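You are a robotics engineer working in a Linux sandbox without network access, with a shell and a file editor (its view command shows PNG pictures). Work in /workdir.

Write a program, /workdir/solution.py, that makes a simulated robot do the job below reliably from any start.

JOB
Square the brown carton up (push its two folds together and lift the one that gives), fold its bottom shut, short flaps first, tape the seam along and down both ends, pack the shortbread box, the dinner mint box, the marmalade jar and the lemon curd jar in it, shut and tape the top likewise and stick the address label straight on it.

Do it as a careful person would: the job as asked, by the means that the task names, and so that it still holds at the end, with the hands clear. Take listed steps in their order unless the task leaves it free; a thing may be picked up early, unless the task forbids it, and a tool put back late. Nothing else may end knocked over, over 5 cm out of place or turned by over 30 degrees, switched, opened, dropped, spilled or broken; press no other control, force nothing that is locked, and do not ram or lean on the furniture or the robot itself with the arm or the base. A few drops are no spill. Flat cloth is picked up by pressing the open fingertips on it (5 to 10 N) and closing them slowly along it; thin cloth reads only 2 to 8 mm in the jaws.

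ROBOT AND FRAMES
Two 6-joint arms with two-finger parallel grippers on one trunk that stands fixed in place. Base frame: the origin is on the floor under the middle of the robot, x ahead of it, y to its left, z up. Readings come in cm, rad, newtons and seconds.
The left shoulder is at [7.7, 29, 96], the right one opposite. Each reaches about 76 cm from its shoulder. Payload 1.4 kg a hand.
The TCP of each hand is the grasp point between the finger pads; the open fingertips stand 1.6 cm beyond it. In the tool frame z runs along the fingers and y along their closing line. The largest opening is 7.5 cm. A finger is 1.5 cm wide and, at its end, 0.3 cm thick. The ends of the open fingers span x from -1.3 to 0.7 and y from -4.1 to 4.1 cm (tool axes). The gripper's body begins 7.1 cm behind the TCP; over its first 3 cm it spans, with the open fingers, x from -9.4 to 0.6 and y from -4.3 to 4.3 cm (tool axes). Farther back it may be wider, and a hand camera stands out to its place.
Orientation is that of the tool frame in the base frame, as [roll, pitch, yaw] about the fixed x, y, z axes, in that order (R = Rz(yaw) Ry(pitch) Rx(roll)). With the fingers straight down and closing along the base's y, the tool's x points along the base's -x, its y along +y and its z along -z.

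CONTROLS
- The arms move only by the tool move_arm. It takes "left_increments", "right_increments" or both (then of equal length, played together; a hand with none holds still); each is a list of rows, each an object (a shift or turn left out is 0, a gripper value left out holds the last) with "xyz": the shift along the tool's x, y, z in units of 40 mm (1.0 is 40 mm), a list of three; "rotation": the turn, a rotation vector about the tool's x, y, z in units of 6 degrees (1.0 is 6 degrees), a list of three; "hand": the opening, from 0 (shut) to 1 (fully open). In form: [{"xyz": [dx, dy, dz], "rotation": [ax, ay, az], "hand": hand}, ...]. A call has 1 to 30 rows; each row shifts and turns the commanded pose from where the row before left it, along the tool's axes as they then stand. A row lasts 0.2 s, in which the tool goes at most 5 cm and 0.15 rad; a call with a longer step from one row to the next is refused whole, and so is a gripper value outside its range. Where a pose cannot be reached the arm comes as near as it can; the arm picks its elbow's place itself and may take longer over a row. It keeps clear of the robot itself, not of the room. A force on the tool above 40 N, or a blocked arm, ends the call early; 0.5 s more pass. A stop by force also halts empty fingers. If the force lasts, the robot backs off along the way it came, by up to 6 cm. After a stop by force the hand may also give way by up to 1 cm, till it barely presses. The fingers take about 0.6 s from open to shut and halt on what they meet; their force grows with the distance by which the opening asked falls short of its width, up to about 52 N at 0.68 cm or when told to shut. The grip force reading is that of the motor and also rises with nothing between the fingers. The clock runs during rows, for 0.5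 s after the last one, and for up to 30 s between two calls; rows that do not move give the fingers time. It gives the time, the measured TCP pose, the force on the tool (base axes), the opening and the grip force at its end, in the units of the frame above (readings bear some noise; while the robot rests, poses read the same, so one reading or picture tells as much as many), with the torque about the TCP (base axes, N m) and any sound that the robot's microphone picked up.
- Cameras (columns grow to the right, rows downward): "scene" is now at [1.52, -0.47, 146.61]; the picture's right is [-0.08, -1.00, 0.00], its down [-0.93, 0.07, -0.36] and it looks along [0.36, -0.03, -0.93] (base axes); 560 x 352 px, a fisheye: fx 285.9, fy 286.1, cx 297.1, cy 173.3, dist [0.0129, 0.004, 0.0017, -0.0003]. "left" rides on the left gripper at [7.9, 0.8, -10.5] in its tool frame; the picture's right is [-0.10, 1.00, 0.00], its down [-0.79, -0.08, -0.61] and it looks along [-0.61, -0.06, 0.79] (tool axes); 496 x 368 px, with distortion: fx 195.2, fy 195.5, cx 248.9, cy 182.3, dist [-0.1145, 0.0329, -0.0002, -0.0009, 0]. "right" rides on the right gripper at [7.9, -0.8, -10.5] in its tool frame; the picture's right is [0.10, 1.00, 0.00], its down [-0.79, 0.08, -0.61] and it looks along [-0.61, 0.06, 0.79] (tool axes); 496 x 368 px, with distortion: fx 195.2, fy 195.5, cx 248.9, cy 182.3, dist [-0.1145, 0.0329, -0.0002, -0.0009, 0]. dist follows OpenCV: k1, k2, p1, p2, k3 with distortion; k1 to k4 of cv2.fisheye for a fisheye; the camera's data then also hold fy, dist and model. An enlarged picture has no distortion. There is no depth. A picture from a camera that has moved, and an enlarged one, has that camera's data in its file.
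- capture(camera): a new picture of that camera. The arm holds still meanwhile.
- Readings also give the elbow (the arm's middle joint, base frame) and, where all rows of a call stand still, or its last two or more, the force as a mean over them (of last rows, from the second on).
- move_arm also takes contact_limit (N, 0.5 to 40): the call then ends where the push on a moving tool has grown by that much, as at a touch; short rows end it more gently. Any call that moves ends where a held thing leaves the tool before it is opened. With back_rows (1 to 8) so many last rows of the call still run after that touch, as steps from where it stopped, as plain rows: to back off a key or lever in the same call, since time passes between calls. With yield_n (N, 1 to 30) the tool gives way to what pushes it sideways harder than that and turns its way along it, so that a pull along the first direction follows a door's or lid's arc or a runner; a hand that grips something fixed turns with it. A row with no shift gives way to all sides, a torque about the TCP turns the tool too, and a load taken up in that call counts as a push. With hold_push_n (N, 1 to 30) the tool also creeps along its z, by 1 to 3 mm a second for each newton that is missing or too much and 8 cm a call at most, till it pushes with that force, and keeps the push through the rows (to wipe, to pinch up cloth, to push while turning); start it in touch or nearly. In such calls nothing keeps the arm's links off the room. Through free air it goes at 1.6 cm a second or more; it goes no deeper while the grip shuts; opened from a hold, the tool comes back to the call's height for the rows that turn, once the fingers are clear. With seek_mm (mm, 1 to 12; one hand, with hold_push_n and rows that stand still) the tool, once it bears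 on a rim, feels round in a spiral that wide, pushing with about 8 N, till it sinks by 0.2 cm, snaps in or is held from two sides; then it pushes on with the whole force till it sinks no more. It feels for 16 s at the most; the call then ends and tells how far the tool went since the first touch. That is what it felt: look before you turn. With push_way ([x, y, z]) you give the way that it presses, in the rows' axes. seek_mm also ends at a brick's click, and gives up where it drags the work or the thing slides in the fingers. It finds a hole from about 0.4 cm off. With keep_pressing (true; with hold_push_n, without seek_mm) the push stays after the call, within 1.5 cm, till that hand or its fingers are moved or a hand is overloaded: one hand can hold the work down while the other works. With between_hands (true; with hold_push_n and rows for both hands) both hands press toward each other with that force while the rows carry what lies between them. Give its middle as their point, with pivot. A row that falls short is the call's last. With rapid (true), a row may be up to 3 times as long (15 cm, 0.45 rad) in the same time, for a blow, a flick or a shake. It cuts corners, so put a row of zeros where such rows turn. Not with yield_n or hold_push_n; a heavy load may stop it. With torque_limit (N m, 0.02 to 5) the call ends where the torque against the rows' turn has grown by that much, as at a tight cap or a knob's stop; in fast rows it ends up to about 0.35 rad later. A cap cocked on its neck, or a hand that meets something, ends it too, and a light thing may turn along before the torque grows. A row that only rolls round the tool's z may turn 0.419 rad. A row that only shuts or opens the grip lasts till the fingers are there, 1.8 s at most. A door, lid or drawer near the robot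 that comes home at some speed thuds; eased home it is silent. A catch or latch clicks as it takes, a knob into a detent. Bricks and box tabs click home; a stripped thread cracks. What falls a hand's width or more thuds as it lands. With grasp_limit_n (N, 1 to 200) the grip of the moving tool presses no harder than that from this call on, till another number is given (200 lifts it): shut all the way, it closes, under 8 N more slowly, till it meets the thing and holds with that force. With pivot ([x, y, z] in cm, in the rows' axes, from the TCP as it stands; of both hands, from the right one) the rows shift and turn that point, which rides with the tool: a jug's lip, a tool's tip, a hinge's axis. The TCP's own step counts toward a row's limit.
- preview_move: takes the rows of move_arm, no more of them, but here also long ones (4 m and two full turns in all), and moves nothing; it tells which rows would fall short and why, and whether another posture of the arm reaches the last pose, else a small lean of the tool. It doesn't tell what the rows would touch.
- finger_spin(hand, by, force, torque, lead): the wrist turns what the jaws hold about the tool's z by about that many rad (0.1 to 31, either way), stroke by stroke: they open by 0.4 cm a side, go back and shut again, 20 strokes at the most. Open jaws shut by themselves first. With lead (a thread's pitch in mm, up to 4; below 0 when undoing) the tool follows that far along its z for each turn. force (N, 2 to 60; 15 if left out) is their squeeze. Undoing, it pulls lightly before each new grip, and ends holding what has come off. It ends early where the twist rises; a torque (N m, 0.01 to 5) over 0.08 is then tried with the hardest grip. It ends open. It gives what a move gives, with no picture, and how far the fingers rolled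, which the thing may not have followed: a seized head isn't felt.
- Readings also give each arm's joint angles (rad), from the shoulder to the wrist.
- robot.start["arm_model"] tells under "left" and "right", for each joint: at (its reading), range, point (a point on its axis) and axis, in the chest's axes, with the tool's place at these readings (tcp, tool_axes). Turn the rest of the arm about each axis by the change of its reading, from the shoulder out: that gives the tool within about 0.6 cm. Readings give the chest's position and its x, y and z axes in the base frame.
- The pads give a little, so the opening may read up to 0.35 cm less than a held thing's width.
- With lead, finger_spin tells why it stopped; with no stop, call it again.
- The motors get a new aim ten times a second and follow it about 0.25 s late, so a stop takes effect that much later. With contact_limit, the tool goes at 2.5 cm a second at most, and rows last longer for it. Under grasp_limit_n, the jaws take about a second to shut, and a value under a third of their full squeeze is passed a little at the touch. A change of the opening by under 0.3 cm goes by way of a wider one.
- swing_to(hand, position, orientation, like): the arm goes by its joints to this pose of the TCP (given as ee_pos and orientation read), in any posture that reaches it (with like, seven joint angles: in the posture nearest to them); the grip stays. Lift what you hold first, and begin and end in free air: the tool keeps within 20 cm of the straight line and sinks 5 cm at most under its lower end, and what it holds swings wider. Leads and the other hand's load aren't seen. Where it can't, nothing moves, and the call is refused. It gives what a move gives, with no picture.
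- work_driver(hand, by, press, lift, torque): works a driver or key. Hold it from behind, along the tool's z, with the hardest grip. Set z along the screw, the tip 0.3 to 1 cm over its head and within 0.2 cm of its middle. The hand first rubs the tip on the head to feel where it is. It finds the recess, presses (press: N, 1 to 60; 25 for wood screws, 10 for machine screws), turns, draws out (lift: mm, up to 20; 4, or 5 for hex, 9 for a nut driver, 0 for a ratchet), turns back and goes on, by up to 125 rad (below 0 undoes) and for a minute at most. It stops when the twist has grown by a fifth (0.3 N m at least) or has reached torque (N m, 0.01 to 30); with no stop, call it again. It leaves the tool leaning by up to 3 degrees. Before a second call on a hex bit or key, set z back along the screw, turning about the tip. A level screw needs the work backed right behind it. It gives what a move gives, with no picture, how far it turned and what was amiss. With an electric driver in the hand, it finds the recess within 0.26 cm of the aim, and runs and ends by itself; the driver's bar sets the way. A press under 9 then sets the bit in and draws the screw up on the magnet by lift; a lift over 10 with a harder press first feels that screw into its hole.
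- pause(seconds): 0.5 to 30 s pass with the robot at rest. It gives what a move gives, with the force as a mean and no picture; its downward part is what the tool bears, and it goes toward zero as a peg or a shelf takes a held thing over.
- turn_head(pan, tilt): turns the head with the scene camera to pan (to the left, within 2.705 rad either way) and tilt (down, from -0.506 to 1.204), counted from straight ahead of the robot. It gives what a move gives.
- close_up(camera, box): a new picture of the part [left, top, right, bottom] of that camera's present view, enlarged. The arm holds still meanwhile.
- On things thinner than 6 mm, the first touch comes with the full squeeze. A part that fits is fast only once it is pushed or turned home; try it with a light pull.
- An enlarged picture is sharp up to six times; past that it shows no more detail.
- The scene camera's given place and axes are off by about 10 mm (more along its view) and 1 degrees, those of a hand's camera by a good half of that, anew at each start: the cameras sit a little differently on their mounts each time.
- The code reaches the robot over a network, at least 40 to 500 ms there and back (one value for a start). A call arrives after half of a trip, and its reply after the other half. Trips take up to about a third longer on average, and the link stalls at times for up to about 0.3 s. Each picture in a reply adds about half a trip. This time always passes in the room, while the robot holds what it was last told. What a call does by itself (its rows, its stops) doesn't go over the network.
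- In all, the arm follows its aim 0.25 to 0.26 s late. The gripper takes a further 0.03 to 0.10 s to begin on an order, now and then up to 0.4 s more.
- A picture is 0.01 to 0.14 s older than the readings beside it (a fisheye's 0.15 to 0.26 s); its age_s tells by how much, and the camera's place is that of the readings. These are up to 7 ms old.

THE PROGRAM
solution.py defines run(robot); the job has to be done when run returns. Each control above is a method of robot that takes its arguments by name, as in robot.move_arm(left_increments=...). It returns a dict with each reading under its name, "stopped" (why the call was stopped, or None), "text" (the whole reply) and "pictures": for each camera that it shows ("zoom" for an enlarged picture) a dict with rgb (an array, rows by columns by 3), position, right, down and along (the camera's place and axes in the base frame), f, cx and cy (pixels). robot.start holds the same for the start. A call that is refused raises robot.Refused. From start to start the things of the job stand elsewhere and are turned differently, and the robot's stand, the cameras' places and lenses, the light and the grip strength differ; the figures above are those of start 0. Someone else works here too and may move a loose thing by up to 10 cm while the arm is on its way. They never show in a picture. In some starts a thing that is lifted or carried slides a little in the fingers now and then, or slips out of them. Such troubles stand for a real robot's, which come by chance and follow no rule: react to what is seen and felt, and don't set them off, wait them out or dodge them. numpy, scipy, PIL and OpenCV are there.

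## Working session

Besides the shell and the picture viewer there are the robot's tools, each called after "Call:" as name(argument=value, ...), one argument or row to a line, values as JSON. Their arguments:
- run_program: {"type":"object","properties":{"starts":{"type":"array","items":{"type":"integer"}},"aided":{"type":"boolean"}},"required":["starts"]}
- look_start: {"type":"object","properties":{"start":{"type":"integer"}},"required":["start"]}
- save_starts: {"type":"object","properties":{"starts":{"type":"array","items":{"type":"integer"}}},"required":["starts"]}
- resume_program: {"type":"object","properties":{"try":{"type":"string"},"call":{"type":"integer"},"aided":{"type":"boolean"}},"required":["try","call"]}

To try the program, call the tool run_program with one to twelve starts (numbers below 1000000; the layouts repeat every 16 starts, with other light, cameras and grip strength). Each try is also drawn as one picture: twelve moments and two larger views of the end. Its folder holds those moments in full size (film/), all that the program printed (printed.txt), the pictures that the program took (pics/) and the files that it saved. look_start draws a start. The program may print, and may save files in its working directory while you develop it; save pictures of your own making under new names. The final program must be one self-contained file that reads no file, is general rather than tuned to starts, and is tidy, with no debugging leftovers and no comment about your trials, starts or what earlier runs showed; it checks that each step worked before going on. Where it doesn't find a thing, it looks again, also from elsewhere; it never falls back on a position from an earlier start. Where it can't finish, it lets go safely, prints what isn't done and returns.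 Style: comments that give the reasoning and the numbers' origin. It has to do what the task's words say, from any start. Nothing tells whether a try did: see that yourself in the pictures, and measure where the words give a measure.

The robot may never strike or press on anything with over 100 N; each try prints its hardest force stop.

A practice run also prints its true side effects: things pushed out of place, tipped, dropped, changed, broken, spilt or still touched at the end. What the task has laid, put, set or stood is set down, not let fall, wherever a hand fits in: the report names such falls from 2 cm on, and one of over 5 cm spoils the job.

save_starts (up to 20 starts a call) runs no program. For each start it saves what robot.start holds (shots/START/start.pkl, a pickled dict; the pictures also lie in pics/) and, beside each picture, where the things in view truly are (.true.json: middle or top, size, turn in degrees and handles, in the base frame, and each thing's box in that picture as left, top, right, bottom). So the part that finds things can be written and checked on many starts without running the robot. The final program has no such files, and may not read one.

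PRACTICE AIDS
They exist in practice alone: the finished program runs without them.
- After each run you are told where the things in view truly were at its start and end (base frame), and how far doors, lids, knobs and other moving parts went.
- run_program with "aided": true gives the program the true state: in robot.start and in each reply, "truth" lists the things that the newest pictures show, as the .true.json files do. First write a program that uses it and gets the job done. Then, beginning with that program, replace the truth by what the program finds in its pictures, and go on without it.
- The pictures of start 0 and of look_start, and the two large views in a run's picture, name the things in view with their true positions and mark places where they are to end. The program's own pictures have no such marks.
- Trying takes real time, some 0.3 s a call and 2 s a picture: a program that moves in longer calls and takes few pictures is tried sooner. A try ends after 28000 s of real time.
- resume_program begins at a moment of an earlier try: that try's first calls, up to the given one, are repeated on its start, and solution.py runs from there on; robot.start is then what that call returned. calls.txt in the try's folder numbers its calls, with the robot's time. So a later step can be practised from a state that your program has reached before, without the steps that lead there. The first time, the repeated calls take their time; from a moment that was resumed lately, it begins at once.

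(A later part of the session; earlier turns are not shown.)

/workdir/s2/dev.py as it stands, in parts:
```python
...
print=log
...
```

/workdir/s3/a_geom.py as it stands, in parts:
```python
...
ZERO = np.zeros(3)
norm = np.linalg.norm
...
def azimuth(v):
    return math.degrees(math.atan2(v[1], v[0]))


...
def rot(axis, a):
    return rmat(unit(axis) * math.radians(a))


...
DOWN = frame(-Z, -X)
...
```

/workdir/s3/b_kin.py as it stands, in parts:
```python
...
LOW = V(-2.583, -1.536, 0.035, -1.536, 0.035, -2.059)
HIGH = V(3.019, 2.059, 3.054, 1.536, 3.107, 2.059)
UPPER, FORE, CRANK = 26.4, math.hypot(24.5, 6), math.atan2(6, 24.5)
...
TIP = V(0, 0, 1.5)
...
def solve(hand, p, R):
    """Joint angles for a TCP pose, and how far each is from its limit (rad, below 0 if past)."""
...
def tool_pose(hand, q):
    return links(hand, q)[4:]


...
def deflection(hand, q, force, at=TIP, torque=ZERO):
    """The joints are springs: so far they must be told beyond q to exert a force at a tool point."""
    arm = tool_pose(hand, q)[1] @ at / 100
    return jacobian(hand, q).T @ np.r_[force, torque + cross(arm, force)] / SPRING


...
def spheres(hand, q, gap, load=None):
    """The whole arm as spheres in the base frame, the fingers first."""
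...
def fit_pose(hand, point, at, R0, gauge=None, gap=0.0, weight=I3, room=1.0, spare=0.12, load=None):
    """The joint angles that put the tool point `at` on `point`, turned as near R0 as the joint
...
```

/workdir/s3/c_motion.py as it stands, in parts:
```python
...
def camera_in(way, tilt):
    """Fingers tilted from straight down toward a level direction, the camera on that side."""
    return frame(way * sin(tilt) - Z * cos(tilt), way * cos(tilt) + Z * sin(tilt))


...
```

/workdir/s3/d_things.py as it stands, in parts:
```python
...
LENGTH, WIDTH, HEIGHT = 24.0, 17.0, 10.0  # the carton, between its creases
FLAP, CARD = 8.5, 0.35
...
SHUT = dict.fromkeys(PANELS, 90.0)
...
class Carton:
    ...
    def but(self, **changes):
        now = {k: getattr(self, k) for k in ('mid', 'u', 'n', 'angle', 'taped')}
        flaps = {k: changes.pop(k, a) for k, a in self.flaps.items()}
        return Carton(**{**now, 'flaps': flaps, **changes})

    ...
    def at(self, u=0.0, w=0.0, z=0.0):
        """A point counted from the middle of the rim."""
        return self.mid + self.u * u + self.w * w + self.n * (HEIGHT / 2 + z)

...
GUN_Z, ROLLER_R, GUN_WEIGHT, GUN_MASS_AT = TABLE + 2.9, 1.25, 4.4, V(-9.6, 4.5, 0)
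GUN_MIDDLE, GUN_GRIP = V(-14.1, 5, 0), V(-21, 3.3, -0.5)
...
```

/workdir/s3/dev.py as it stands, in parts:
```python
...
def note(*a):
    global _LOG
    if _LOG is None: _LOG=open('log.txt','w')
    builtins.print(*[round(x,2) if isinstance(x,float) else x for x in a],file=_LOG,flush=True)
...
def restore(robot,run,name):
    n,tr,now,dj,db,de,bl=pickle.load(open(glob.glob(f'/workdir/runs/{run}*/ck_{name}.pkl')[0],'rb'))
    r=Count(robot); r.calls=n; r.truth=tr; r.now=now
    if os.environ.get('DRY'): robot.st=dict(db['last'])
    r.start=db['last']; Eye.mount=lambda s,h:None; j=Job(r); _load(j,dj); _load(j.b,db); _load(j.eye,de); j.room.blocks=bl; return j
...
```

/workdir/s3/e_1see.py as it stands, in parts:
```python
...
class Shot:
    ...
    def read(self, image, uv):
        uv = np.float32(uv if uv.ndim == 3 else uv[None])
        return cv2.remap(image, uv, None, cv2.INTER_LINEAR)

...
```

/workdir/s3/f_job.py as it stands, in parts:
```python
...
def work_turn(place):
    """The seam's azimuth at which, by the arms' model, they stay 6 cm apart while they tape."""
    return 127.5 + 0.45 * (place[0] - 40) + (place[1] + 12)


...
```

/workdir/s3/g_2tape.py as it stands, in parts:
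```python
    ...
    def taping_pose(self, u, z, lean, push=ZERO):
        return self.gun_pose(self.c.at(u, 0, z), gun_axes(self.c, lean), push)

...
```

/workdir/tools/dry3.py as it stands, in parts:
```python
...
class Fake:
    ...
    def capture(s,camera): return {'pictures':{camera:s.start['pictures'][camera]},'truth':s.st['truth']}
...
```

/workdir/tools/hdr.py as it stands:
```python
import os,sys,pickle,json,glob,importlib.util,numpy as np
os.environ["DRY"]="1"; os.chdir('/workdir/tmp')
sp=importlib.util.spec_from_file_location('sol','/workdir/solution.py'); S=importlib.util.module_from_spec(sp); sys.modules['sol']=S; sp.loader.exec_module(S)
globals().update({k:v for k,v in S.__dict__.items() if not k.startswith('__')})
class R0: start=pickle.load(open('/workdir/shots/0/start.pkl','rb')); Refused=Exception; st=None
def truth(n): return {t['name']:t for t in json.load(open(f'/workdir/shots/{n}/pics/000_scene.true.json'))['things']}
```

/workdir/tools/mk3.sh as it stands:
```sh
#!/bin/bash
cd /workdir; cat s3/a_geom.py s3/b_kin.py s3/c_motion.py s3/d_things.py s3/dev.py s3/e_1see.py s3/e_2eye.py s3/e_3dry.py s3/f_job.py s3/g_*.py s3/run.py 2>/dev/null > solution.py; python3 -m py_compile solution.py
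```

Call:
run_program(
  starts=[0,1,2,4],
  aided=true,
)

```text
start 0: the program ran to its end; ended at 625 s after 402 calls; force stops 1, the hardest at 40 N; side effects: none; picture: runs/063_start0/film.png
truly, at the start (base frame, cm): shortbread box middle [65.5, 14.0, 75.8], turned 95.0 degrees; brown carton inside top [43.0, 0.0, 82.8], turned -90.0 degrees; dinner mint box middle [66.2, -5.2, 75.5], turned 116.0 degrees; marmalade jar middle [49.9, 34.3, 77.0], turned 111.0 degrees; lemon curd jar middle [41.6, 35.6, 77.0], turned -94.0 degrees; address label middle [68.5, -23.5, 81.5], turned -90.0 degrees; brown carton left bottom flap middle [38.5, 3.5, 74.9], turned to 0.0 degrees (shut 90.0, open 0.0); brown carton front bottom flap middle [38.1, 0.0, 74.2], turned to 0.0 degrees (shut 90.0, open 0.0); brown carton left wall middle [47.5, 3.5, 74.9], turned to 2.0 degrees (shut 90.0, open 0.0); red tape gun middle [51.4, -41.6, 76.9], turned 10.0 degrees; brown carton right bottom flap middle [38.5, -20.5, 74.5], turned to -0.0 degrees (shut 90.0, open 0.0); brown carton left top flap middle [56.5, 3.5, 74.9], turned to 0.0 degrees (shut 90.0, open 0.0); brown carton back bottom flap middle [38.1, -17.0, 75.2], turned to 0.0 degrees (shut 90.0, open 0.0); brown carton back wall middle [47.5, -17.0, 75.2], turned to 178.0 degrees (shut 90.0, open 0.0); microwave timer dial middle [58.0, 46.6, 100.7], turned to 0.0 degrees (shut 0.0, open 300.0); microwave power dial middle [58.0, 46.6, 110.4], turned to 180.0 degrees (shut 0.0, open 180.0)
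truly, at the end (base frame, cm): brown carton middle [37.5, -21.3, 87.6], turned -57.0 degrees; shortbread box middle [36.7, 25.5, 75.8], turned -158.0 degrees; brown carton inside top [44.7, -16.6, 92.1], turned -57.0 degrees; dinner mint box middle [51.7, 25.2, 75.5], turned -157.0 degrees; marmalade jar middle [49.9, 34.3, 77.0], turned 111.0 degrees; lemon curd jar middle [41.6, 35.6, 77.0], turned -94.0 degrees; address label middle [68.5, -23.5, 81.5], turned -90.0 degrees; brown carton front bottom flap middle [41.1, -18.9, 92.7], turned to 90.2 degrees (shut 90.0, open 0.0); brown carton right bottom flap middle [49.1, -23.3, 92.3], turned to 90.0 degrees (shut 90.0, open 0.0); microwave timer dial middle [58.0, 46.6, 100.7], turned to 0.0 degrees (shut 0.0, open 300.0); brown carton right wall middle [51.4, -26.9, 87.6], turned to 89.2 degrees (shut 90.0, open 0.0); microwave power dial middle [58.0, 46.6, 110.4], turned to 180.0 degrees (shut 0.0, open 180.0); brown carton front top flap middle [37.5, -21.2, 78.3], turned to 1.5 degrees (shut 90.0, open 0.0); red tape gun middle [51.2, -40.4, 76.9], turned 42.0 degrees; brown carton back bottom flap middle [48.5, -14.4, 92.7], turned to 90.2 degrees (shut 90.0, open 0.0); brown carton left bottom flap middle [40.5, -10.1, 92.3], turned to 90.0 degrees (shut 90.0, open 0.0)
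truly, parts that move: brown carton left bottom flap turns from 90 (shut) to 0 (open) degrees: 0 at the start, 0 to 144.7 on the way, 90 at the end; brown carton front bottom flap turns from 90 (shut) to 0 (open) degrees: 0 at the start, -1.5 to 90.3 on the way, 90.2 at the end; brown carton left wall turns from 90 (shut) to 0 (open) degrees: 2 at the start, 2 to 135 on the way, 89.2 at the end; brown carton right bottom flap turns from 90 (shut) to 0 (open) degrees: -0 at the start, -0 to 149.3 on the way, 90 at the end; brown carton left top flap turns from 90 (shut) to 0 (open) degrees: 0 at the start, 0 to 1.4 on the way, 0.9 at the end; brown carton back bottom flap turns from 90 (shut) to 0 (open) degrees: 0 at the start, -1.5 to 90.3 on the way, 90.2 at the end; brown carton back wall turns from 90 (shut) to 0 (open) degrees: 178 at the start, 45 to 178 on the way, 90.8 at the end; microwave timer dial turns from 0 (shut) to 300 (open) degrees: 0 at the start, 0 to 0 on the way, 0 at the end
Trying again: the fold did not give
Trying again: stopped in row 13 (left hand): the force on the tool passed its limit at 40 N (the readings are from after the stop); the commanded pose is now the measured one
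Trying again: the fingers missed the folds
Trying again: the fingers missed the folds
Trying again: the carton has been moved
Trying again: a pose is out of reach
Trying again: a pose is out of reach
Trying again: a pose is out of reach
Stopped because a pose is out of reach. Not done: tape the bottom, turn the carton over, pack the shortbread box, pack the dinner mint box, pack the marmalade jar, pack the lemon curd jar, fold the top shut, tape the top, put the tape gun back, stick the label on

start 1: the program ran to its end; ended at 105 s after 66 calls; force stops 1, the hardest at 53 N; side effects: none; picture: runs/063_start1/film.png
truly, at the start (base frame, cm): brown carton middle [29.8, -2.9, 74.2], turned -79.0 degrees; shortbread box middle [52.0, 7.8, 75.8], turned 9.0 degrees; brown carton inside top [25.4, -3.8, 82.8], turned -79.0 degrees; dinner mint box middle [53.9, 29.1, 75.5], turned 102.0 degrees; marmalade jar middle [28.0, 18.0, 77.0], turned -62.0 degrees; lemon curd jar middle [40.3, 28.2, 77.0], turned -79.0 degrees; address label middle [52.8, -22.5, 81.5], turned -97.0 degrees; brown carton left wall middle [29.1, 0.5, 74.9], turned to 2.0 degrees (shut 90.0, open 0.0); brown carton front bottom flap middle [20.6, -4.8, 74.2], turned to 0.0 degrees (shut 90.0, open 0.0); brown carton left bottom flap middle [20.3, -1.2, 74.9], turned to 0.0 degrees (shut 90.0, open 0.0); brown carton back wall middle [33.2, -19.5, 75.2], turned to 178.0 degrees (shut 90.0, open 0.0); brown carton back bottom flap middle [24.0, -21.4, 75.2], turned to 0.0 degrees (shut 90.0, open 0.0); brown carton left top flap middle [37.9, 2.3, 74.9], turned to 0.0 degrees (shut 90.0, open 0.0); brown carton front top flap middle [39.0, -1.0, 74.2], turned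 to 0.0 degrees (shut 90.0, open 0.0); brown carton back top flap middle [42.4, -17.7, 75.2], turned to 0.0 degrees (shut 90.0, open 0.0); microwave power dial middle [43.0, 46.7, 110.4], turned to 180.0 degrees (shut 0.0, open 180.0)
truly, at the end (base frame, cm): brown carton middle [31.1, -7.2, 78.3], turned -72.0 degrees; shortbread box middle [48.1, 16.7, 75.8], turned -21.0 degrees; brown carton inside top [24.5, -9.4, 85.2], turned -72.0 degrees; dinner mint box middle [53.9, 29.1, 75.5], turned 102.0 degrees; marmalade jar middle [30.2, 24.5, 77.0], turned -62.0 degrees; lemon curd jar middle [40.3, 28.2, 77.0], turned -79.0 degrees; address label middle [52.8, -22.5, 81.5], turned -97.0 degrees; microwave timer dial middle [43.0, 46.7, 100.7], turned to 0.0 degrees (shut 0.0, open 300.0); microwave power dial middle [43.0, 46.7, 110.4], turned to 180.0 degrees (shut 0.0, open 180.0); red tape gun middle [41.5, -45.6, 76.9], turned 18.0 degrees; brown carton back wall middle [36.1, -23.4, 79.2], turned to 178.0 degrees (shut 90.0, open 0.0); brown carton back bottom flap middle [27.6, -26.2, 76.3], turned to 0.1 degrees (shut 90.0, open 0.0); brown carton back top flap middle [44.6, -20.7, 82.2], turned to -0.4 degrees (shut 90.0, open 0.0); microwave door middle [45.8, 69.6, 105.1], turned to 0.0 degrees (shut 0.0, open 100.0); label feeder middle [55.4, -22.8, 77.7], turned -97.0 degrees; top sink unit drawer middle [49.6, 69.5, 78.8], slid to 0.0 (shut 0.0, open 47.5)
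truly, parts that move: brown carton left wall turns from 90 (shut) to 0 (open) degrees: 2 at the start, 2 to 2.1 on the way, 2 at the end; brown carton front bottom flap turns from 90 (shut) to 0 (open) degrees: 0 at the start, 0 to 0.7 on the way, 0.7 at the end; brown carton left bottom flap turns from 90 (shut) to 0 (open) degrees: 0 at the start, -0.3 to 0 on the way, -0.3 at the end; brown carton back wall turns from 90 (shut) to 0 (open) degrees: 178 at the start, 177.9 to 178 on the way, 178 at the end; brown carton back bottom flap turns from 90 (shut) to 0 (open) degrees: 0 at the start, 0 to 0.1 on the way, 0.1 at the end; brown carton left top flap turns from 90 (shut) to 0 (open) degrees: 0 at the start, 0 to 0.7 on the way, 0.7 at the end; brown carton front top flap turns from 90 (shut) to 0 (open) degrees: 0 at the start, -0.3 to 0 on the way, -0.3 at the end; brown carton back top flap turns from 90 (shut) to 0 (open) degrees: 0 at the start, -0.4 to 0 on the way, -0.4 at the end
Trying again: stopped in row 11 (left hand): the force on the tool passed its limit at 53 N (the readings are from after the stop); the commanded pose is now the measured one
Stopped because the carton was not found. Not done: square the carton up, stand it on its top, fold the bottom shut, turn the tape gun round, tape the bottom, turn the carton over, pack the shortbread box, pack the dinner mint box, pack the marmalade jar, pack the lemon curd jar, fold the top shut, tape the top, put the tape gun back, stick the label on

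start 2: the program ran to its end; ended at 980 s after 441 calls; force stops 0; side effects: none; picture: runs/063_start2/film.png
truly, at the start (base frame, cm): brown carton middle [33.3, -10.4, 74.2], turned -95.0 degrees; shortbread box middle [48.2, 17.4, 75.8], turned -81.0 degrees; brown carton inside top [28.9, -10.0, 82.8], turned -95.0 degrees; dinner mint box middle [51.0, 4.6, 75.5], turned 162.0 degrees; marmalade jar middle [31.3, 9.2, 77.0], turned -65.0 degrees; lemon curd jar middle [39.3, 24.4, 77.0], turned 80.0 degrees; address label middle [59.4, -34.4, 81.5], turned -74.0 degrees; microwave timer dial middle [48.0, 36.6, 100.7], turned to 0.0 degrees (shut 0.0, open 300.0); brown carton back wall middle [31.8, -27.3, 75.2], turned to 178.0 degrees (shut 90.0, open 0.0); brown carton back top flap middle [41.1, -28.2, 75.2], turned to 0.0 degrees (shut 90.0, open 0.0); brown carton left wall middle [33.6, -6.9, 74.9], turned to 2.0 degrees (shut 90.0, open 0.0); brown carton front top flap middle [42.6, -11.3, 74.2], turned to 0.0 degrees (shut 90.0, open 0.0); microwave power dial middle [48.0, 36.6, 110.4], turned to 180.0 degrees (shut 0.0, open 180.0); brown carton back bottom flap middle [22.4, -26.5, 75.2], turned to 0.0 degrees (shut 90.0, open 0.0); brown carton left top flap middle [42.6, -7.7, 74.9], turned to 0.0 degrees (shut 90.0, open 0.0); brown carton front bottom flap middle [24.0, -9.6, 74.2], turned to 0.0 degrees (shut 90.0, open 0.0)
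truly, at the end (base frame, cm): brown carton middle [46.8, -14.3, 79.2], turned -60.0 degrees; lemon curd jar middle [32.1, -14.2, 77.7], turned 147.0 degrees; address label middle [36.7, -21.0, 84.5], turned 29.0 degrees; microwave timer dial middle [48.0, 36.6, 100.7], turned to 0.0 degrees (shut 0.0, open 300.0); microwave power dial middle [48.0, 36.6, 110.4], turned to 180.0 degrees (shut 0.0, open 180.0); microwave door middle [50.8, 59.6, 105.1], turned to 0.0 degrees (shut 0.0, open 100.0); brown carton right top flap middle [43.3, -25.6, 83.9], turned to 89.8 degrees (shut 90.0, open 0.0); brown carton back top flap middle [35.7, -21.1, 84.3], turned to 90.1 degrees (shut 90.0, open 0.0); brown carton back wall middle [31.9, -23.2, 79.2], turned to 90.8 degrees (shut 90.0, open 0.0); brown carton right wall middle [45.5, -29.3, 79.2], turned to 89.2 degrees (shut 90.0, open 0.0); red tape gun middle [42.7, -51.6, 76.9], turned 12.0 degrees; brown carton front top flap middle [43.1, -16.5, 84.3], turned to 90.1 degrees (shut 90.0, open 0.0); brown carton back bottom flap middle [35.7, -21.1, 74.2], turned to 90.0 degrees (shut 90.0, open 0.0); brown carton left top flap middle [35.5, -11.9, 83.9], turned to 89.8 degrees (shut 90.0, open 0.0); top sink unit drawer middle [54.6, 59.5, 78.8], slid to 0.0 (shut 0.0, open 47.5); brown carton front bottom flap middle [43.1, -16.5, 74.2], turned to 90.0 degrees (shut 90.0, open 0.0)
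truly, parts that move: microwave timer dial turns from 0 (shut) to 300 (open) degrees: 0 at the start, 0 to 0 on the way, 0 at the end; brown carton back wall turns from 90 (shut) to 0 (open) degrees: 178 at the start, 45 to 178 on the way, 90.8 at the end; brown carton back top flap turns from 90 (shut) to 0 (open) degrees: 0 at the start, -0.3 to 90.3 on the way, 90.1 at the end; brown carton left wall turns from 90 (shut) to 0 (open) degrees: 2 at the start, 2 to 135 on the way, 89.2 at the end; brown carton front top flap turns from 90 (shut) to 0 (open) degrees: 0 at the start, -0.8 to 90.3 on the way, 90.1 at the end; microwave power dial turns from 0 (shut) to 180 (open) degrees: 180 at the start, 180 to 180 on the way, 180 at the end; brown carton back bottom flap turns from 90 (shut) to 0 (open) degrees: 0 at the start, 0 to 90.3 on the way, 90 at the end; brown carton left top flap turns from 90 (shut) to 0 (open) degrees: 0 at the start, -1.3 to 113.7 on the way, 89.8 at the end
Trying again: the fold did not give
Trying again: the carton did not stay open
The carton is packed, taped and labelled.

start 4: the program ran to its end; ended at 33 s after 23 calls; force stops 0; side effects: dinner mint box was let fall 4 cm into its place; picture: runs/063_start4/film.png
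truly, at the start (base frame, cm): brown carton middle [29.4, -4.1, 74.2], turned -89.0 degrees; shortbread box middle [37.1, 20.9, 75.8], turned 102.0 degrees; brown carton inside top [24.9, -4.1, 82.8], turned -89.0 degrees; dinner mint box middle [56.4, -5.9, 75.5], turned 73.0 degrees; marmalade jar middle [45.8, 24.8, 77.0], turned -80.0 degrees; lemon curd jar middle [28.7, 21.1, 77.0], turned -16.0 degrees; address label middle [58.9, -28.2, 81.5], turned -85.0 degrees; microwave timer dial middle [43.0, 41.7, 100.7], turned to 0.0 degrees (shut 0.0, open 300.0); brown carton front bottom flap middle [20.0, -4.1, 74.2], turned to 0.0 degrees (shut 90.0, open 0.0); brown carton left bottom flap middle [20.4, -0.6, 74.9], turned to 0.0 degrees (shut 90.0, open 0.0); brown carton left wall middle [29.4, -0.5, 74.9], turned to 2.0 degrees (shut 90.0, open 0.0); brown carton back wall middle [29.6, -21.0, 75.2], turned to 178.0 degrees (shut 90.0, open 0.0); brown carton back bottom flap middle [20.2, -21.1, 75.2], turned to 0.0 degrees (shut 90.0, open 0.0); brown carton left top flap middle [38.4, -0.5, 74.9], turned to 0.0 degrees (shut 90.0, open 0.0); brown carton front top flap middle [38.8, -4.0, 74.2], turned to 0.0 degrees (shut 90.0, open 0.0); brown carton back top flap middle [38.9, -21.0, 75.2], turned to 0.0 degrees (shut 90.0, open 0.0)
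truly, at the end (base frame, cm): brown carton middle [29.4, -4.1, 74.2], turned -89.0 degrees; shortbread box middle [37.1, 20.9, 75.8], turned 102.0 degrees; brown carton inside top [24.9, -4.1, 82.8], turned -89.0 degrees; dinner mint box middle [57.5, -3.4, 75.5], turned 78.0 degrees; marmalade jar middle [45.8, 24.8, 77.0], turned -80.0 degrees; lemon curd jar middle [28.7, 21.1, 77.0], turned -16.0 degrees; address label middle [58.9, -28.2, 81.5], turned -85.0 degrees; microwave timer dial middle [43.0, 41.7, 100.7], turned to 0.0 degrees (shut 0.0, open 300.0); microwave power dial middle [43.0, 41.7, 110.4], turned to 180.0 degrees (shut 0.0, open 180.0); microwave door middle [45.8, 64.6, 105.1], turned to 0.0 degrees (shut 0.0, open 100.0); red tape gun middle [36.4, -50.2, 76.9], turned 15.0 degrees; brown carton right top flap middle [38.6, -24.5, 74.5], turned to -0.0 degrees (shut 90.0, open 0.0); brown carton back wall middle [29.6, -21.0, 75.2], turned to 178.0 degrees (shut 90.0, open 0.0); brown carton back top flap middle [38.9, -21.0, 75.2], turned to 0.0 degrees (shut 90.0, open 0.0); brown carton back bottom flap middle [20.2, -21.1, 75.2], turned to 0.0 degrees (shut 90.0, open 0.0); top sink unit drawer middle [49.6, 64.5, 78.8], slid to 0.0 (shut 0.0, open 47.5)
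truly, parts that move: microwave timer dial turns from 0 (shut) to 300 (open) degrees: 0 at the start, 0 to 0 on the way, 0 at the end; brown carton front bottom flap turns from 90 (shut) to 0 (open) degrees: 0 at the start, 0 to 0 on the way, 0 at the end; brown carton left bottom flap turns from 90 (shut) to 0 (open) degrees: 0 at the start, 0 to 0 on the way, 0 at the end; brown carton left wall turns from 90 (shut) to 0 (open) degrees: 2 at the start, 2 to 2 on the way, 2 at the end; brown carton back wall turns from 90 (shut) to 0 (open) degrees: 178 at the start, 178 to 178 on the way, 178 at the end; brown carton back bottom flap turns from 90 (shut) to 0 (open) degrees: 0 at the start, 0 to 0 on the way, 0 at the end; brown carton left top flap turns from 90 (shut) to 0 (open) degrees: 0 at the start, 0 to 0 on the way, 0 at the end; brown carton front top flap turns from 90 (shut) to 0 (open) degrees: 0 at the start, 0 to 0 on the way, 0 at the end
Trying again: stopped in row 5 (right hand): the held thing left the tool; the commanded pose is now the measured one
Stopped because stopped in row 1 (right hand): the held thing left the tool; the commanded pose is now the measured one. Not done: square the carton up, stand it on its top, fold the bottom shut, turn the tape gun round, tape the bottom, turn the carton over, pack the shortbread box, pack the dinner mint box, pack the marmalade jar, pack the lemon curd jar, fold the top shut, tape the top, put the tape gun back, stick the label on
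```

```bash
cd /workdir; cat > tools/lg.sh <<'E'
#!/bin/bash
# lg.sh run_start from-pattern nlines
grep -a -v "^   feel\|^   -\?[0-9]" /workdir/runs/$1/log.txt | grep -a -v "${X:-zzzz}" | sed 's/np.float64//g;s/array//g;s/ bot [-0-9nan ]*top [-0-9nan ]*$//;s/  */ /g;s/\[ /[/g;s/\. / /g;s/; the commanded.*//;s/(the readings.*//' | grep -a -A${3:-40} -m1 "${2:-.}" | cut -c1-${W:-150}
E
chmod +x tools/lg.sh; tools/lg.sh 063_start0 beside 42; echo; tools/lg.sh 063_start1 beside 14; echo; tools/lg.sh 063_start4 place 14
```

```text
beside 0.39 1 [([0 , -4.1, -9.1]), ([0.5, 3.2, -9.5])]
 approach 0.9 0.02
squeeze {'left': ([0 , 0 , -0.3]), 'right': ([0 , 0 , 0.3])} -0.84
 force 53 [([-5., 25., 3.]), ([9., -26., -1.])]
(2, 26) [-0 -1.4 0.5] [0.6 -40 0.6] | C[47.5, 1.0, 74.2] y-90.0 t0 wall 2
(14, 26) [-0 -1.5 0.6] [0.3 -40.1 3.2] | C[47.5, 0.8, 75.0] y-90.0 t4 wall 2
(38, 5) [0.5 -2.6 0.4] [0.5 -41.6 9.7] | C[47.8, -0.6, 76.9] y-91.0 t13 wall 2
apart 40.89
(3, -3) [0.1 0.1 -0.1] [0.5 -42.5 0.7] | C[47.5, 0.2, 74.2] y-90.0 t0 wall 2
AGAIN <lambda> the fold did not give
 see#61 0.90 [47.5 -8.4 74.4] 90 n0 a2 [1, 1, -2, 6] | err [-0 -0.1 -0.3] 0 a2 [1, 0, 0, 6] res 0.0
beside 0.39 1 [([0 , -4.1, -9.1]), ([0.5, 3.3, -9.4])]
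 approach 0.88 0.06
squeeze {'left': ([0 , 0 , -0.3]), 'right': ([0 , 0 , 0.3])} -0.83
(2, 26) [-0.1 -1.4 0.3] [0.6 -40 0.8] | C[47.6, 1.2, 74.3] y-90.0 t1 wall 2
(14, 26) [-0 -1.7 0.4] [0.4 -40 4 ] | C[47.6, 0.8, 74.3] y-91.0 t1 wall 13
(38, 5) [0.4 -3.6 0.5] [0.3 -40.7 9.9] | C[47.8, -1.7, 74.5] y-92.0 t2 wall 36
apart 39.15
STOP 87 stopped in row 13 (left hand): the force on the tool passed its limit at 40 N 
AGAIN <lambda> stopped in row 13 (left hand): the force on the tool passed its limit at 40 N 
anchor left [-0 -0 -0.] {'right'}
anchor right [0 0.1 -0.1] set()
 see#98 0.57 [47.7 -16.9 75.1] 86 n0 a4 [0, 1, 0, -1] | err [0 -2.3 -4.9] -0 a42 [0, 0, 0, 0] res 0.0
 thing 102 label 0.62 [68.3 -23.6 81.5] [-0.2 -0.1 0 ] (-90.0, 0)
beside 0.4 0 [([-0.3, -4.1, -9.1]), ([2.6, 3.9, -8.8])]
 approach 0.58 0.03
squeeze {'left': ([0 , 0 , -0.4]), 'right': ([0 , 0 , 0.2])} -2.85
AGAIN <lambda> the fingers missed the folds
 see#134 0.53 [47.8 -17.7 75.5] 86 n0 a7 [0, 1, 0, -1] | err [0.1 -2 -4.2] -0 a39 [0, 0, 0, 0] res 0.0
 thing 138 label 0.65 [70.1 -23.6 81.5] [1.6 -0.1 0 ] (-90.0, 0)
beside 0.41 0 [([-0.3, -4.1, -9.1]), ([3.9, 3.2, -8.7])]
 approach 0.59 0.09
squeeze {'left': ([0 , 0 , -0.5]), 'right': ([0., 0., 0.])} -2.74
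AGAIN <lambda> the fingers missed the folds
 see#171 0.58 [47.7 -18.4 75.8] 86 n0 a9 [-1, 1, -1, -1] | err [0.1 -1.9 -3.8] -1 a38 [-1, 0, 0, 0] res 0.0
 thing 173 label 0.66 [69.9 -23.6 81.5] [1.4 -0.1 0 ] (-90.0, 0)
beside 0.41 0 [([-0.3, -4.1, -9.1]), ([3 , 3.5, -8.9])]
 approach 0.75 1.7
AGAIN <lambda> the carton has been moved
 see#184 0.76 [47.8 -16.7 79.2] 86 n0 a37 [0, 2, 2, 2] | err [0.2 -0.2 -0.4] -0 a38 [0, 0, 0, 0] res 0.0
beside 0.41 0 [([-0.3, -4.1, -9.1]), ([0.3, 4.1, -9.1])]
 approach 0.75 0.01
squeeze {'left': ([0 , 0 , -0.5]), 'right': ([0., 0., 0.])} -1.45

beside 0.4 0 [([0.9, -4 , -9.1]), ([-0.9, 4 , -9.1])]
 approach 0.91 0.05
squeeze {'left': ([0 , 0 , 0.3]), 'right': ([0 , 0 , 0.6])} 0.96
(2, 26) [0.2 -0.6 0.4] [8.5 -39.8 0.6] | C[29.7, -2.5, 74.2] y-78.0 t0 wall 2
(14, 26) [0.3 -0.7 0.5] [8.2 -40 3.8] | C[29.7, -2.6, 75.2] y-79.0 t5 wall 2
(38, 5) [0.3 -2 0.2] [9.1 -41.2 9.8] | C[30.0, -4.1, 76.9] y-78.0 t13 wall 2
apart 40.39
STOP 54 stopped in row 11 (left hand): the force on the tool passed its limit at 53 N 
AGAIN <lambda> stopped in row 11 (left hand): the force on the tool passed its limit at 53 N 
anchor right [0.1 0.1 0 ] {'left'}
anchor left [-0 0 -0.2] set()
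 see#65 0.34 [35.4 -15 75.4] 102 n0 a6 [0, -1, -1, 0] | err [1.8 0.3 -3.3] -5 a2 [0, -1, 0, 0] res 0.0
FAILED the carton was not found

place dinner mint box right 4.52 [56.2 -5.9 75.5] [48 14.7 75.5]
 below 0.99 [0.2 -0.4 -0.3] 0.54
pinch dinner mint box right 4.48 [0.7 1.7 -0.1]
STOP 17 stopped in row 5 (right hand): the held thing left the tool
AGAIN <lambda> stopped in row 5 (right hand): the held thing left the tool
STOP 19 stopped in row 1 (right hand): the held thing left the tool
FAILED stopped in row 1 (right hand): the held thing left the tool
anchor right [0.2 -0 0.1] {'left'}
```

```bash
cd /workdir; cat > s3/run.py <<'E'


def run(robot):
    note(robot.start['text'][:1500])
    for c in ('scene','left'):
        p=robot.capture(camera=c)['pictures'][c]; cv2.imwrite(f'x_{c}.png',p['rgb'][...,::-1])
E
tools/mk3.sh; tools/lg.sh 063_start2 beside 32; X='roll\|gun ' tools/lg.sh 063_start0 "ckpt 4" 40
```

```text
beside 0.41 0 [([-0.3, -4.1, -9.1]), ([0.5, 4 , -9.2])]
 approach 0.85 0.05
squeeze {'left': ([0 , 0 , -0.2]), 'right': ([0 , 0 , -0.2])} -1.44
(2, 26) [-0.1 -1.4 0.4] [-2.7 -39.9 0.6] | C[33.4, -10.5, 74.3] y-94.0 t0 wall 2
(14, 26) [-0.1 -1.6 0.4] [-2.9 -39.9 3.7] | C[33.3, -10.6, 75.2] y-94.0 t5 wall 2
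(38, 5) [-0.1 -2.9 0.2] [-2.7 -41.3 9.5] | C[33.4, -12.2, 76.9] y-94.0 t13 wall 2
apart 41.07
(3, -3) [0.2 -0.5 -0.1] [-3.2 -41.9 0.6] | C[33.3, -11.2, 74.2] y-94.0 t0 wall 2
AGAIN <lambda> the fold did not give
 see#49 0.85 [32.5 -19.8 74.4] 86 n0 a2 [0, 0, 2, 1] | err [-0.1 -0.1 -0.3] 1 a2 [0, 0, 0, 1] res 0.0
beside 0.4 0 [([-0.3, -4.1, -9.1]), ([0.7, 3.8, -9.2])]
 approach 0.89 0.05
squeeze {'left': ([0 , 0 , -0.2]), 'right': ([0 , 0 , -0.2])} -1.36
 force 73 [([-5., 26., 4.]), ([1., -22., -1.])]
(2, 26) [-0.1 -1.3 0.3] [-2.2 -39.8 0.7] | C[33.2, -11.2, 74.2] y-94.0 t0 wall 2
(14, 26) [-0.1 -1.7 0.5] [-2.4 -39.8 4 ] | C[33.1, -11.6, 74.2] y-94.0 t0 wall 14
(38, 5) [-0.2 -3.7 0.2] [-2.5 -40.5 9.8] | C[33.0, -14.2, 74.2] y-95.0 t0 wall 36
apart 39.45
(118, 2.5) [-0.5 -12.2 0.6] [-1.7 -31.2 10.7] | C[32.6, -23.1, 74.3] y-96.0 t1 wall 116
(142, 3) [0.4 3.3 12.5] [-1.7 -26 7.8] | C[32.7, -7.8, 74.2] y-90.0 t0 wall 70
(75, 0) [0.4 3.3 12.5] [-2.8 -39.5 15 ] | C[32.6, -7.7, 74.2] y-91.0 t0 wall 48
 see#84 0.98 [32.5 -13.5 80.5] 89 n0 a48 [-1, 4, 2, 0] | err [-0.1 -0.1 -0.2] 0 a48 [0, 0, 2, 1] res 0.0
AGAIN <lambda> the carton did not stay open
 see#87 0.99 [32.4 -13.5 80.5] 90 n0 a49 [-2, 5, 2, 0] | err [-0.1 -0 -0.1] 0 a48 [-2, 0, 0, 0] res 0.0
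place dinner mint box left 6.08 [50.8 4.5 75.5] [57.2 19.7 75.5]
 below 0.96 [0.3 -0.3 0.5] -0.62
pinch dinner mint box left 4.51 [2 -1 -0.]
set 0.0 4.49 | CNone yNone tNone wall 47
beside 0.41 0 [([-0 , -4.1, -9.1]), ([0 , 4.1, -9.1])]
 approach 0.99 0.08
squeeze {'left': ([0 , 0 , -0.2]), 'right': ([0 , 0 , -0.2])} -1.38
(118, 2.5) [-0.6 -0.7 0.2] [-0.1 -17.5 12.3] | C[32.3, -12.1, 74.6] y-95.0 t2 wall 135
(142, 3) [0.4 12.3 13 ] [0.9 -12.6 11.7] | C[33.2, -7.4, 74.2] y-96.0 t0 wall 135
== ckpt 4 call 268 t 354.0
work 3.0 42 3.0 -1.71
shut [-2.3 -4.8 1.8] [6.6 -0.6 -7.5] -238.0 | C[37.6, -20.7, 87.6] y-56.0 t90 wall 89
 see#279 0.99 [45.5 -16.3 86.6] 123 n1 a89 [90, 90, 90, 90] | err [0.5 -0.3 -1 ] -1 a89 [90, 90, 90, 90] res 0.1
 heard 285 rip
 heard 289 rip, rip, rip
 heard 294 rip
 heard 295 rip, rip
 !! 296 right hand out of reach, approached as far as the arm can: row 16 (row 16: the arm would meet the other arm; short by 0.6 cm and 0.017 rad)
AGAIN tape a pose is out of reach
 heard 301 snap
anchor right [-1.4 -0.4 -1.8] set()
 see#309 0.91 [45.6 -17 86.6] 122 n1 a90 [90, 84, 94, 88] | err [0.6 -0.3 -1 ] -0 a89 [90, 90, 90, 90] res 0.1
work 3.0 43 3.0 -2.69
shut [-2.2 -4.6 2.1] [6.5 -0.7 -7.5] -234.26 | C[37.5, -21.3, 87.6] y-58.0 t90 wall 89
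 see#326 0.97 [45.6 -17.1 86.5] 122 n1 a90 [90, 90, 90, 90] | err [0.7 -0.4 -1.1] -1 a89 [90, 90, 90, 90] res 0.1
 heard 332 rip
 heard 336 rip, rip
 heard 340 rip
 heard 341 rip
 heard 342 rip, rip
 heard 343 rip
 !! 343 right hand out of reach, approached as far as the arm can: row 16 (row 16: the arm would meet the other arm; short by 0.4 cm and 0.017 rad)
AGAIN tape a pose is out of reach
 heard 348 snap
anchor right [-1.4 -0.4 -1.8] set()
 see#356 0.90 [45.6 -17 86.5] 122 n1 a90 [90, 89, 94, 88] | err [0.7 -0.3 -1.1] -0 a89 [90, 90, 90, 90] res 0.1
work 3.0 43 3.0 -2.72
shut [-2.3 -4.4 2.2] [6.6 -0.6 -7.5] -234.79 | C[37.3, -21.4, 87.6] y-57.0 t90 wall 89
 see#373 0.94 [45.5 -17.2 86.4] 122 n1 a90 [90, 90, 90, 90] | err [0.8 -0.4 -1.2] -1 a89 [90, 90, 90, 90] res 0.1
 heard 379 rip
 heard 383 rip, rip
 heard 388 rip, rip
 heard 389 rip, rip
 !! 390 right hand out of reach, approached as far as the arm can: row 17 (row 17: the arm would meet the other arm; short by 1.1 cm and 0.035 rad)
FAILED a pose is out of reach
 heard 395 snap
anchor right [-1.5 -0.5 -1.8] set()
```

Call:
resume_program(
  try="063_start0",
  call=87,
  aided=true,
)

```text
start 0: the program ran to its end; ended at 115 s after 2 calls; force stops 1, the hardest at 40 N; side effects: gift carton right is still touched; gift carton back is still touched; picture: runs/064_start0/film.png
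truly, at the start (base frame, cm): shortbread box middle [65.5, 14.0, 75.8], turned 95.0 degrees; brown carton inside top [43.0, 0.0, 82.8], turned -90.0 degrees; dinner mint box middle [66.2, -5.2, 75.5], turned 116.0 degrees; marmalade jar middle [49.9, 34.3, 77.0], turned 111.0 degrees; lemon curd jar middle [41.6, 35.6, 77.0], turned -94.0 degrees; address label middle [68.5, -23.5, 81.5], turned -90.0 degrees; brown carton left bottom flap middle [38.5, 3.5, 74.9], turned to 0.0 degrees (shut 90.0, open 0.0); brown carton front bottom flap middle [38.1, 0.0, 74.2], turned to 0.0 degrees (shut 90.0, open 0.0); brown carton left wall middle [47.5, 3.5, 74.9], turned to 2.0 degrees (shut 90.0, open 0.0); red tape gun middle [51.4, -41.6, 76.9], turned 10.0 degrees; brown carton right bottom flap middle [38.5, -20.5, 74.5], turned to -0.0 degrees (shut 90.0, open 0.0); brown carton left top flap middle [56.5, 3.5, 74.9], turned to 0.0 degrees (shut 90.0, open 0.0); brown carton back bottom flap middle [38.1, -17.0, 75.2], turned to 0.0 degrees (shut 90.0, open 0.0); brown carton back wall middle [47.5, -17.0, 75.2], turned to 178.0 degrees (shut 90.0, open 0.0); microwave timer dial middle [58.0, 46.6, 100.7], turned to 0.0 degrees (shut 0.0, open 300.0); microwave power dial middle [58.0, 46.6, 110.4], turned to 180.0 degrees (shut 0.0, open 180.0)
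truly, at the end (base frame, cm): brown carton middle [48.1, -9.0, 74.2], turned -94.0 degrees; shortbread box middle [36.7, 25.5, 75.8], turned -158.0 degrees; dinner mint box middle [51.7, 25.2, 75.5], turned -157.0 degrees; lemon curd jar middle [41.6, 35.6, 77.0], turned -94.0 degrees; address label middle [68.5, -23.5, 81.5], turned -90.0 degrees; brown carton left wall middle [49.0, 5.5, 82.5], turned to 106.0 degrees (shut 90.0, open 0.0); brown carton right wall middle [47.5, -18.8, 82.6], turned to 106.0 degrees (shut 90.0, open 0.0); brown carton left bottom flap middle [40.1, 6.1, 82.5], turned to 0.0 degrees (shut 90.0, open 0.0); brown carton left top flap middle [58.0, 4.9, 82.5], turned to 0.3 degrees (shut 90.0, open 0.0); brown carton right top flap middle [56.5, -19.3, 82.6], turned to -0.0 degrees (shut 90.0, open 0.0); brown carton back wall middle [48.4, -4.3, 90.9], turned to 74.0 degrees (shut 90.0, open 0.0); brown carton right bottom flap middle [38.5, -18.2, 82.6], turned to -0.0 degrees (shut 90.0, open 0.0); brown carton back top flap middle [57.8, -4.9, 90.9], turned to 0.1 degrees (shut 90.0, open 0.0); brown carton back bottom flap middle [39.0, -3.7, 90.9], turned to 0.0 degrees (shut 90.0, open 0.0); brown carton front bottom flap middle [38.8, -8.4, 74.2], turned to 0.0 degrees (shut 90.0, open 0.0); label feeder middle [71.1, -23.5, 77.7], turned -90.0 degrees
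truly, parts that move: brown carton left bottom flap turns from 90 (shut) to 0 (open) degrees: 0 at the start, 0 to 0 on the way, 0 at the end; brown carton front bottom flap turns from 90 (shut) to 0 (open) degrees: 0 at the start, 0 to 0 on the way, 0 at the end; brown carton left wall turns from 90 (shut) to 0 (open) degrees: 2 at the start, 2 to 106.1 on the way, 106 at the end; brown carton right bottom flap turns from 90 (shut) to 0 (open) degrees: -0 at the start, -0 to -0 on the way, -0 at the end; brown carton left top flap turns from 90 (shut) to 0 (open) degrees: 0 at the start, 0 to 0.3 on the way, 0.3 at the end; brown carton back bottom flap turns from 90 (shut) to 0 (open) degrees: 0 at the start, 0 to 0 on the way, 0 at the end; brown carton back wall turns from 90 (shut) to 0 (open) degrees: 178 at the start, 73.9 to 178 on the way, 74 at the end; microwave timer dial turns from 0 (shut) to 300 (open) degrees: 0 at the start, 0 to 0 on the way, 0 at the end
```

```bash
cd /workdir; cat runs/064_start0/log.txt | cut -c1-300; python3 -c "
import cv2,numpy as np
a=cv2.imread('runs/064_start0/x_scene.png'); b=cv2.imread('runs/064_start0/x_left.png'); cv2.imwrite('tmp/s.png',np.hstack([a,b[:352]]))"
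```

```text
time: 114.5
left_ee_pos: [48.42, 4.75, 76.5]
left_orientation: [-2.465, -0.011, -3.086]
left_force: [-6.4, 0.7, 1.9]
left_torque: [-0.02, -0.11, -0.06]
left_finger_gap: 0.0
left_grasp_force: 0.1
left_joint angles: [0.304, 1.045, 0.0, 1.29, 0.539, 0.941, 0.45]
left_elbow: [29.72, 22.49, 109.22]
right_ee_pos: [48.0, -16.97, 92.01]
right_orientation: [2.592, 0.033, 3.12]
right_force: [1.2, -0.1, -0.3]
right_torque: [0.05, 0.0, -0.03]
right_finger_gap: 0.0
right_grasp_force: 40.2
right_joint angles: [0.093, 0.75, 0.0, 1.124, 1.164, 1.03, 0.133]
right_elbow: [25.9, -28.09, 115.29]
left joints allow a turn about the tool's z of: [2.618, -1.571]
right joints allow a turn about the tool's z of: [1.92, -2.269]
chest position: [0.01, -0.01, 96.01]
chest axes: [[1.0, 0.0, 0.0], [0.0, 1.0, 0.0], [0.0, 0.0, 1.0]]
head pan, tilt: [-0.15, 1.098]
stops so far: 1, the hardest at 40 N
stopped in row 13 (left hand): the force on the tool passed its limit at 40 N (the readings are from after the stop); the commanded pose is now the measured one
```

View /workdir/tmp/s.png

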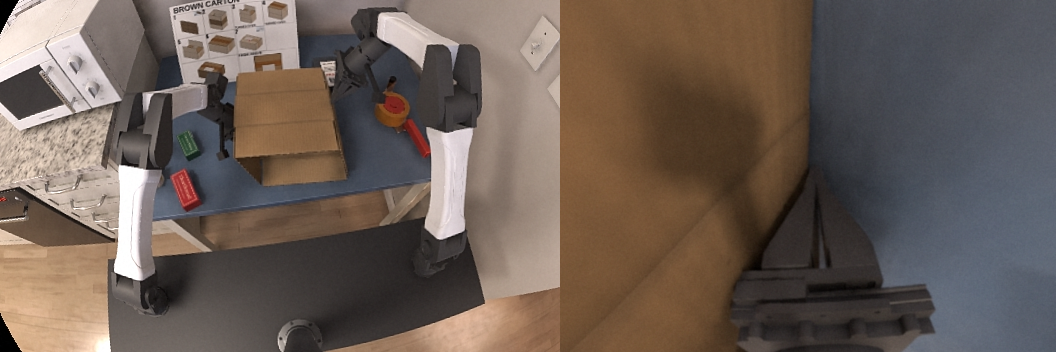

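```bash
cd /workdir; cp s3/run_main.txt s3/run.py; tools/mk3.sh; grep -a "^roll\|!!\|ckpt" runs/063_start0/log.txt | sed -n 6,22p | cut -c1-90; cat > tmp/t1.py <<'E'
exec(open('/workdir/tools/hdr.py').read())
def pressing(hand, q, force, at=TIP, torque=ZERO):
    q = np.clip(q + deflection(hand, q, force, at, torque), LOW + 0.03, HIGH - 0.03); q[2] = max(q[2], CRANK + 0.12); return q
S.pressing=pressing; S.note=lambda *a:None
for run,ck in (('063_start0','4'),('063_start2','4'),('063_start2','11'),('061_start3','gun'),('061_start3','flaps1'),('061_start6','flaps1')):
    j=restore(R0(),run,ck); c=j.c=j.c.but(**SHUT); u=c.u; wall=LENGTH/2+CARD+ROLLER_R; top=1.65
    g=rot(Y,-12)@rot(Z,180)@DOWN; j.holds['right']=('gun',-g.T@GUN_GRIP,g.T)
    keys=[(3, top, 78, u - Z * 8), (8, top, 72, u - Z * 7), (10.8, top, 66, -Z * 6),(wall, top + 0.3, 52), (wall + 0.4, -0.9, 42),(wall, -1, 42, -u * 5.5), (wall, -4.2, 42, -u * 5.5 - Z),(wall,-4.2,64,-u*5),(wall,-4.2,78,-u*5),(wall + 3, -2, 70), (wall + 3, 7, 85)]
    Rs=[spheres('right',j.taping_pose(*k),2.2) for k in keys]
    def clear(q):
        s=spheres('left',q,3); D=[norm(r[:,None,:3]-s[:,:3],axis=2)-r[:,3:]-s[:,3] for r in Rs]; return [d.min() for d in D],np.unravel_index(min(D,key=lambda d:d.min()).argmin(),D[0].shape)
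    print(run,ck,c.mid,round(azimuth(u)),'wt',round(work_turn(c.mid)))
    for uu,az,tilt in ((3,122,62),(3,135,62),(3,150,62),(3,122,72),(3,140,72),(3,110,62),(0,135,70),(6,135,70)):
        q,sh=fit_pose('left', c.at(uu, 6.5, 0.9), TIP, camera_in(rot(Z, az) @ c.u, tilt))
        if (uu,az,tilt)==(3,122,62): print('   ',np.round(clear(pressing('left',q,-Z*15))[0],1),clear(pressing('left',q,-Z*15))[1],len(Rs[0]))
        print('  ',(uu,az,tilt),round(min(clear(pressing('left',q,-Z*15))[0]),1),round(min(clear(q)[0]),1),round(solve('left',*tool_pose('left',q))[1].min(),2),end=';')
    print()
E
python3 tmp/t1.py
```

```text
== ckpt 4 call 268 t 354.0
roll 280 [-16.5  -5.  110. ] [-16.6  -0.   -5.2]
roll 282 [-15  -5 110] [-15.    0.1  -5.4]
roll 284 [-13.6  -5.  110. ] [-13.4  -0.   -4.9]
roll 285 [-13.6  -1.2 103. ] [-13.2   0.2  -0.8]
roll 286 [-10.6   2.2  78. ] [-11.1   0.6   2.8]
roll 288 [-10.4   1.6  78. ] [-10.8   0.7   2.1]
roll 289 [-3.   1.6 80. ] [-3.   0.1  1.5]
roll 294 [ 3.   1.6 78. ] [3.4 0.5 2.2]
roll 295 [10.8  1.6 66. ] [9.8 0.5 2.5]
  !! 296 right hand out of reach, approached as far as the arm can: row 16 (row 16: the ar
roll 327 [-16.5  -5.  110. ] [-16.5  -0.   -5.2]
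roll 329 [-15  -5 110] [-15.   -0.1  -5.1]
roll 331 [-13.6  -5.  110. ] [-13.2  -0.1  -5. ]
roll 332 [-13.6  -1.2 103. ] [-13.2   0.2  -1. ]
roll 333 [-10.6   2.2  78. ] [-11.1   0.7   3.1]
roll 335 [-10.4   1.6  78. ] [-10.6   0.4   2. ]
063_start0 4 [ 45.2 -16.3  86.9] 124 wt 126
    [15.3 16.5 14.3 11.7  6.4  7.7  6.2 12.9 16.3 12.5 23. ] (15, 61) 72
   (3, 122, 62) 6.2 5.3 0.12;   (3, 135, 62) 5.8 4.8 0.12;   (3, 150, 62) 5.5 4.5 0.12;   (3, 122, 72) 7.1 6.2 0.12;   (3, 140, 72) 6.3 5.5 0.12;   (3, 110, 62) 6.5 5.6 0.12;   (0, 135, 70) 5.7 4.6 0.12;   (6, 135, 70) 6.5 6.0 0.12;
063_start2 4 [ 41.9 -15.3  86.9] 127 wt 125
    [14.7 15.9 13.7 10.6  6.6  8.8  7.7 12.4 15.6 11.6 21.1] (1, 61) 72
   (3, 122, 62) 6.6 6.2 0.18;   (3, 135, 62) 6.0 6.2 0.12;   (3, 150, 62) 5.9 6.1 0.12;   (3, 122, 72) 6.9 6.6 0.24;   (3, 140, 72) 6.4 6.5 0.12;   (3, 110, 62) 7.0 6.5 0.12;   (0, 135, 70) 6.2 5.7 0.12;   (6, 135, 70) 7.2 7.3 0.12;
063_start2 11 [ 39.3 -18.8  78.8] 120 wt 120
    [14.8 15.5 12.9  8.6  5.5  6.7  6.8 11.5 14.2  9.8 19.4] (1, 62) 72
   (3, 122, 62) 5.5 5.7 0.12;   (3, 135, 62) 5.6 5.5 0.12;   (3, 150, 62) 5.4 5.4 0.12;   (3, 122, 72) 5.9 5.8 0.12;   (3, 140, 72) 5.6 5.8 0.12;   (3, 110, 62) 5.5 5.7 0.12;   (0, 135, 70) 4.9 4.8 0.12;   (6, 135, 70) 6.3 6.3 0.12;
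061_start3 gun [ 41.3 -15.3  87.1] 126 wt 125
    [14.6 15.8 13.6 10.3  6.5  8.7  7.7 12.3 15.4 11.3 20.8] (1, 61) 72
   (3, 122, 62) 6.5 6.3 0.21;   (3, 135, 62) 6.1 6.4 0.12;   (3, 150, 62) 6.0 6.2 0.12;   (3, 122, 72) 6.8 6.6 0.27;   (3, 140, 72) 6.4 6.6 0.12;   (3, 110, 62) 7.0 6.6 0.12;   (0, 135, 70) 6.1 5.7 0.12;   (6, 135, 70) 7.3 7.4 0.12;
061_start3 flaps1 [ 42.7 -16.2  78.7] 124 wt 125
    [14.7 15.4 12.8  8.7  5.3  6.7  6.6 11.4 14.6  9.9 19.6] (1, 62) 72
   (3, 122, 62) 5.3 5.4 0.12;   (3, 135, 62) 5.4 5.4 0.12;   (3, 150, 62) 5.2 5.3 0.12;   (3, 122, 72) 5.7 5.6 0.12;   (3, 140, 72) 5.4 5.7 0.12;   (3, 110, 62) 5.3 5.4 0.12;   (0, 135, 70) 4.8 4.6 0.12;   (6, 135, 70) 6.2 6.2 0.12;
061_start6 flaps1 [ 43.1 -15.9  78.8] 111 wt 125
    [14.5 13.9 10.8  6.4  0.  -0.2 -0.2  8.  12.6  7.7 18.8] (15, 61) 72
   (3, 122, 62) -0.2 -0.8 0.12;   (3, 135, 62) -0.3 -0.9 0.12;   (3, 150, 62) -1.1 -1.7 0.12;   (3, 122, 72) -0.8 -0.6 0.12;   (3, 140, 72) -0.2 -0.4 0.13;   (3, 110, 62) -0.2 -0.8 0.12;   (0, 135, 70) -1.4 -1.5 0.12;   (6, 135, 70) 0.9 0.7 0.12;
```

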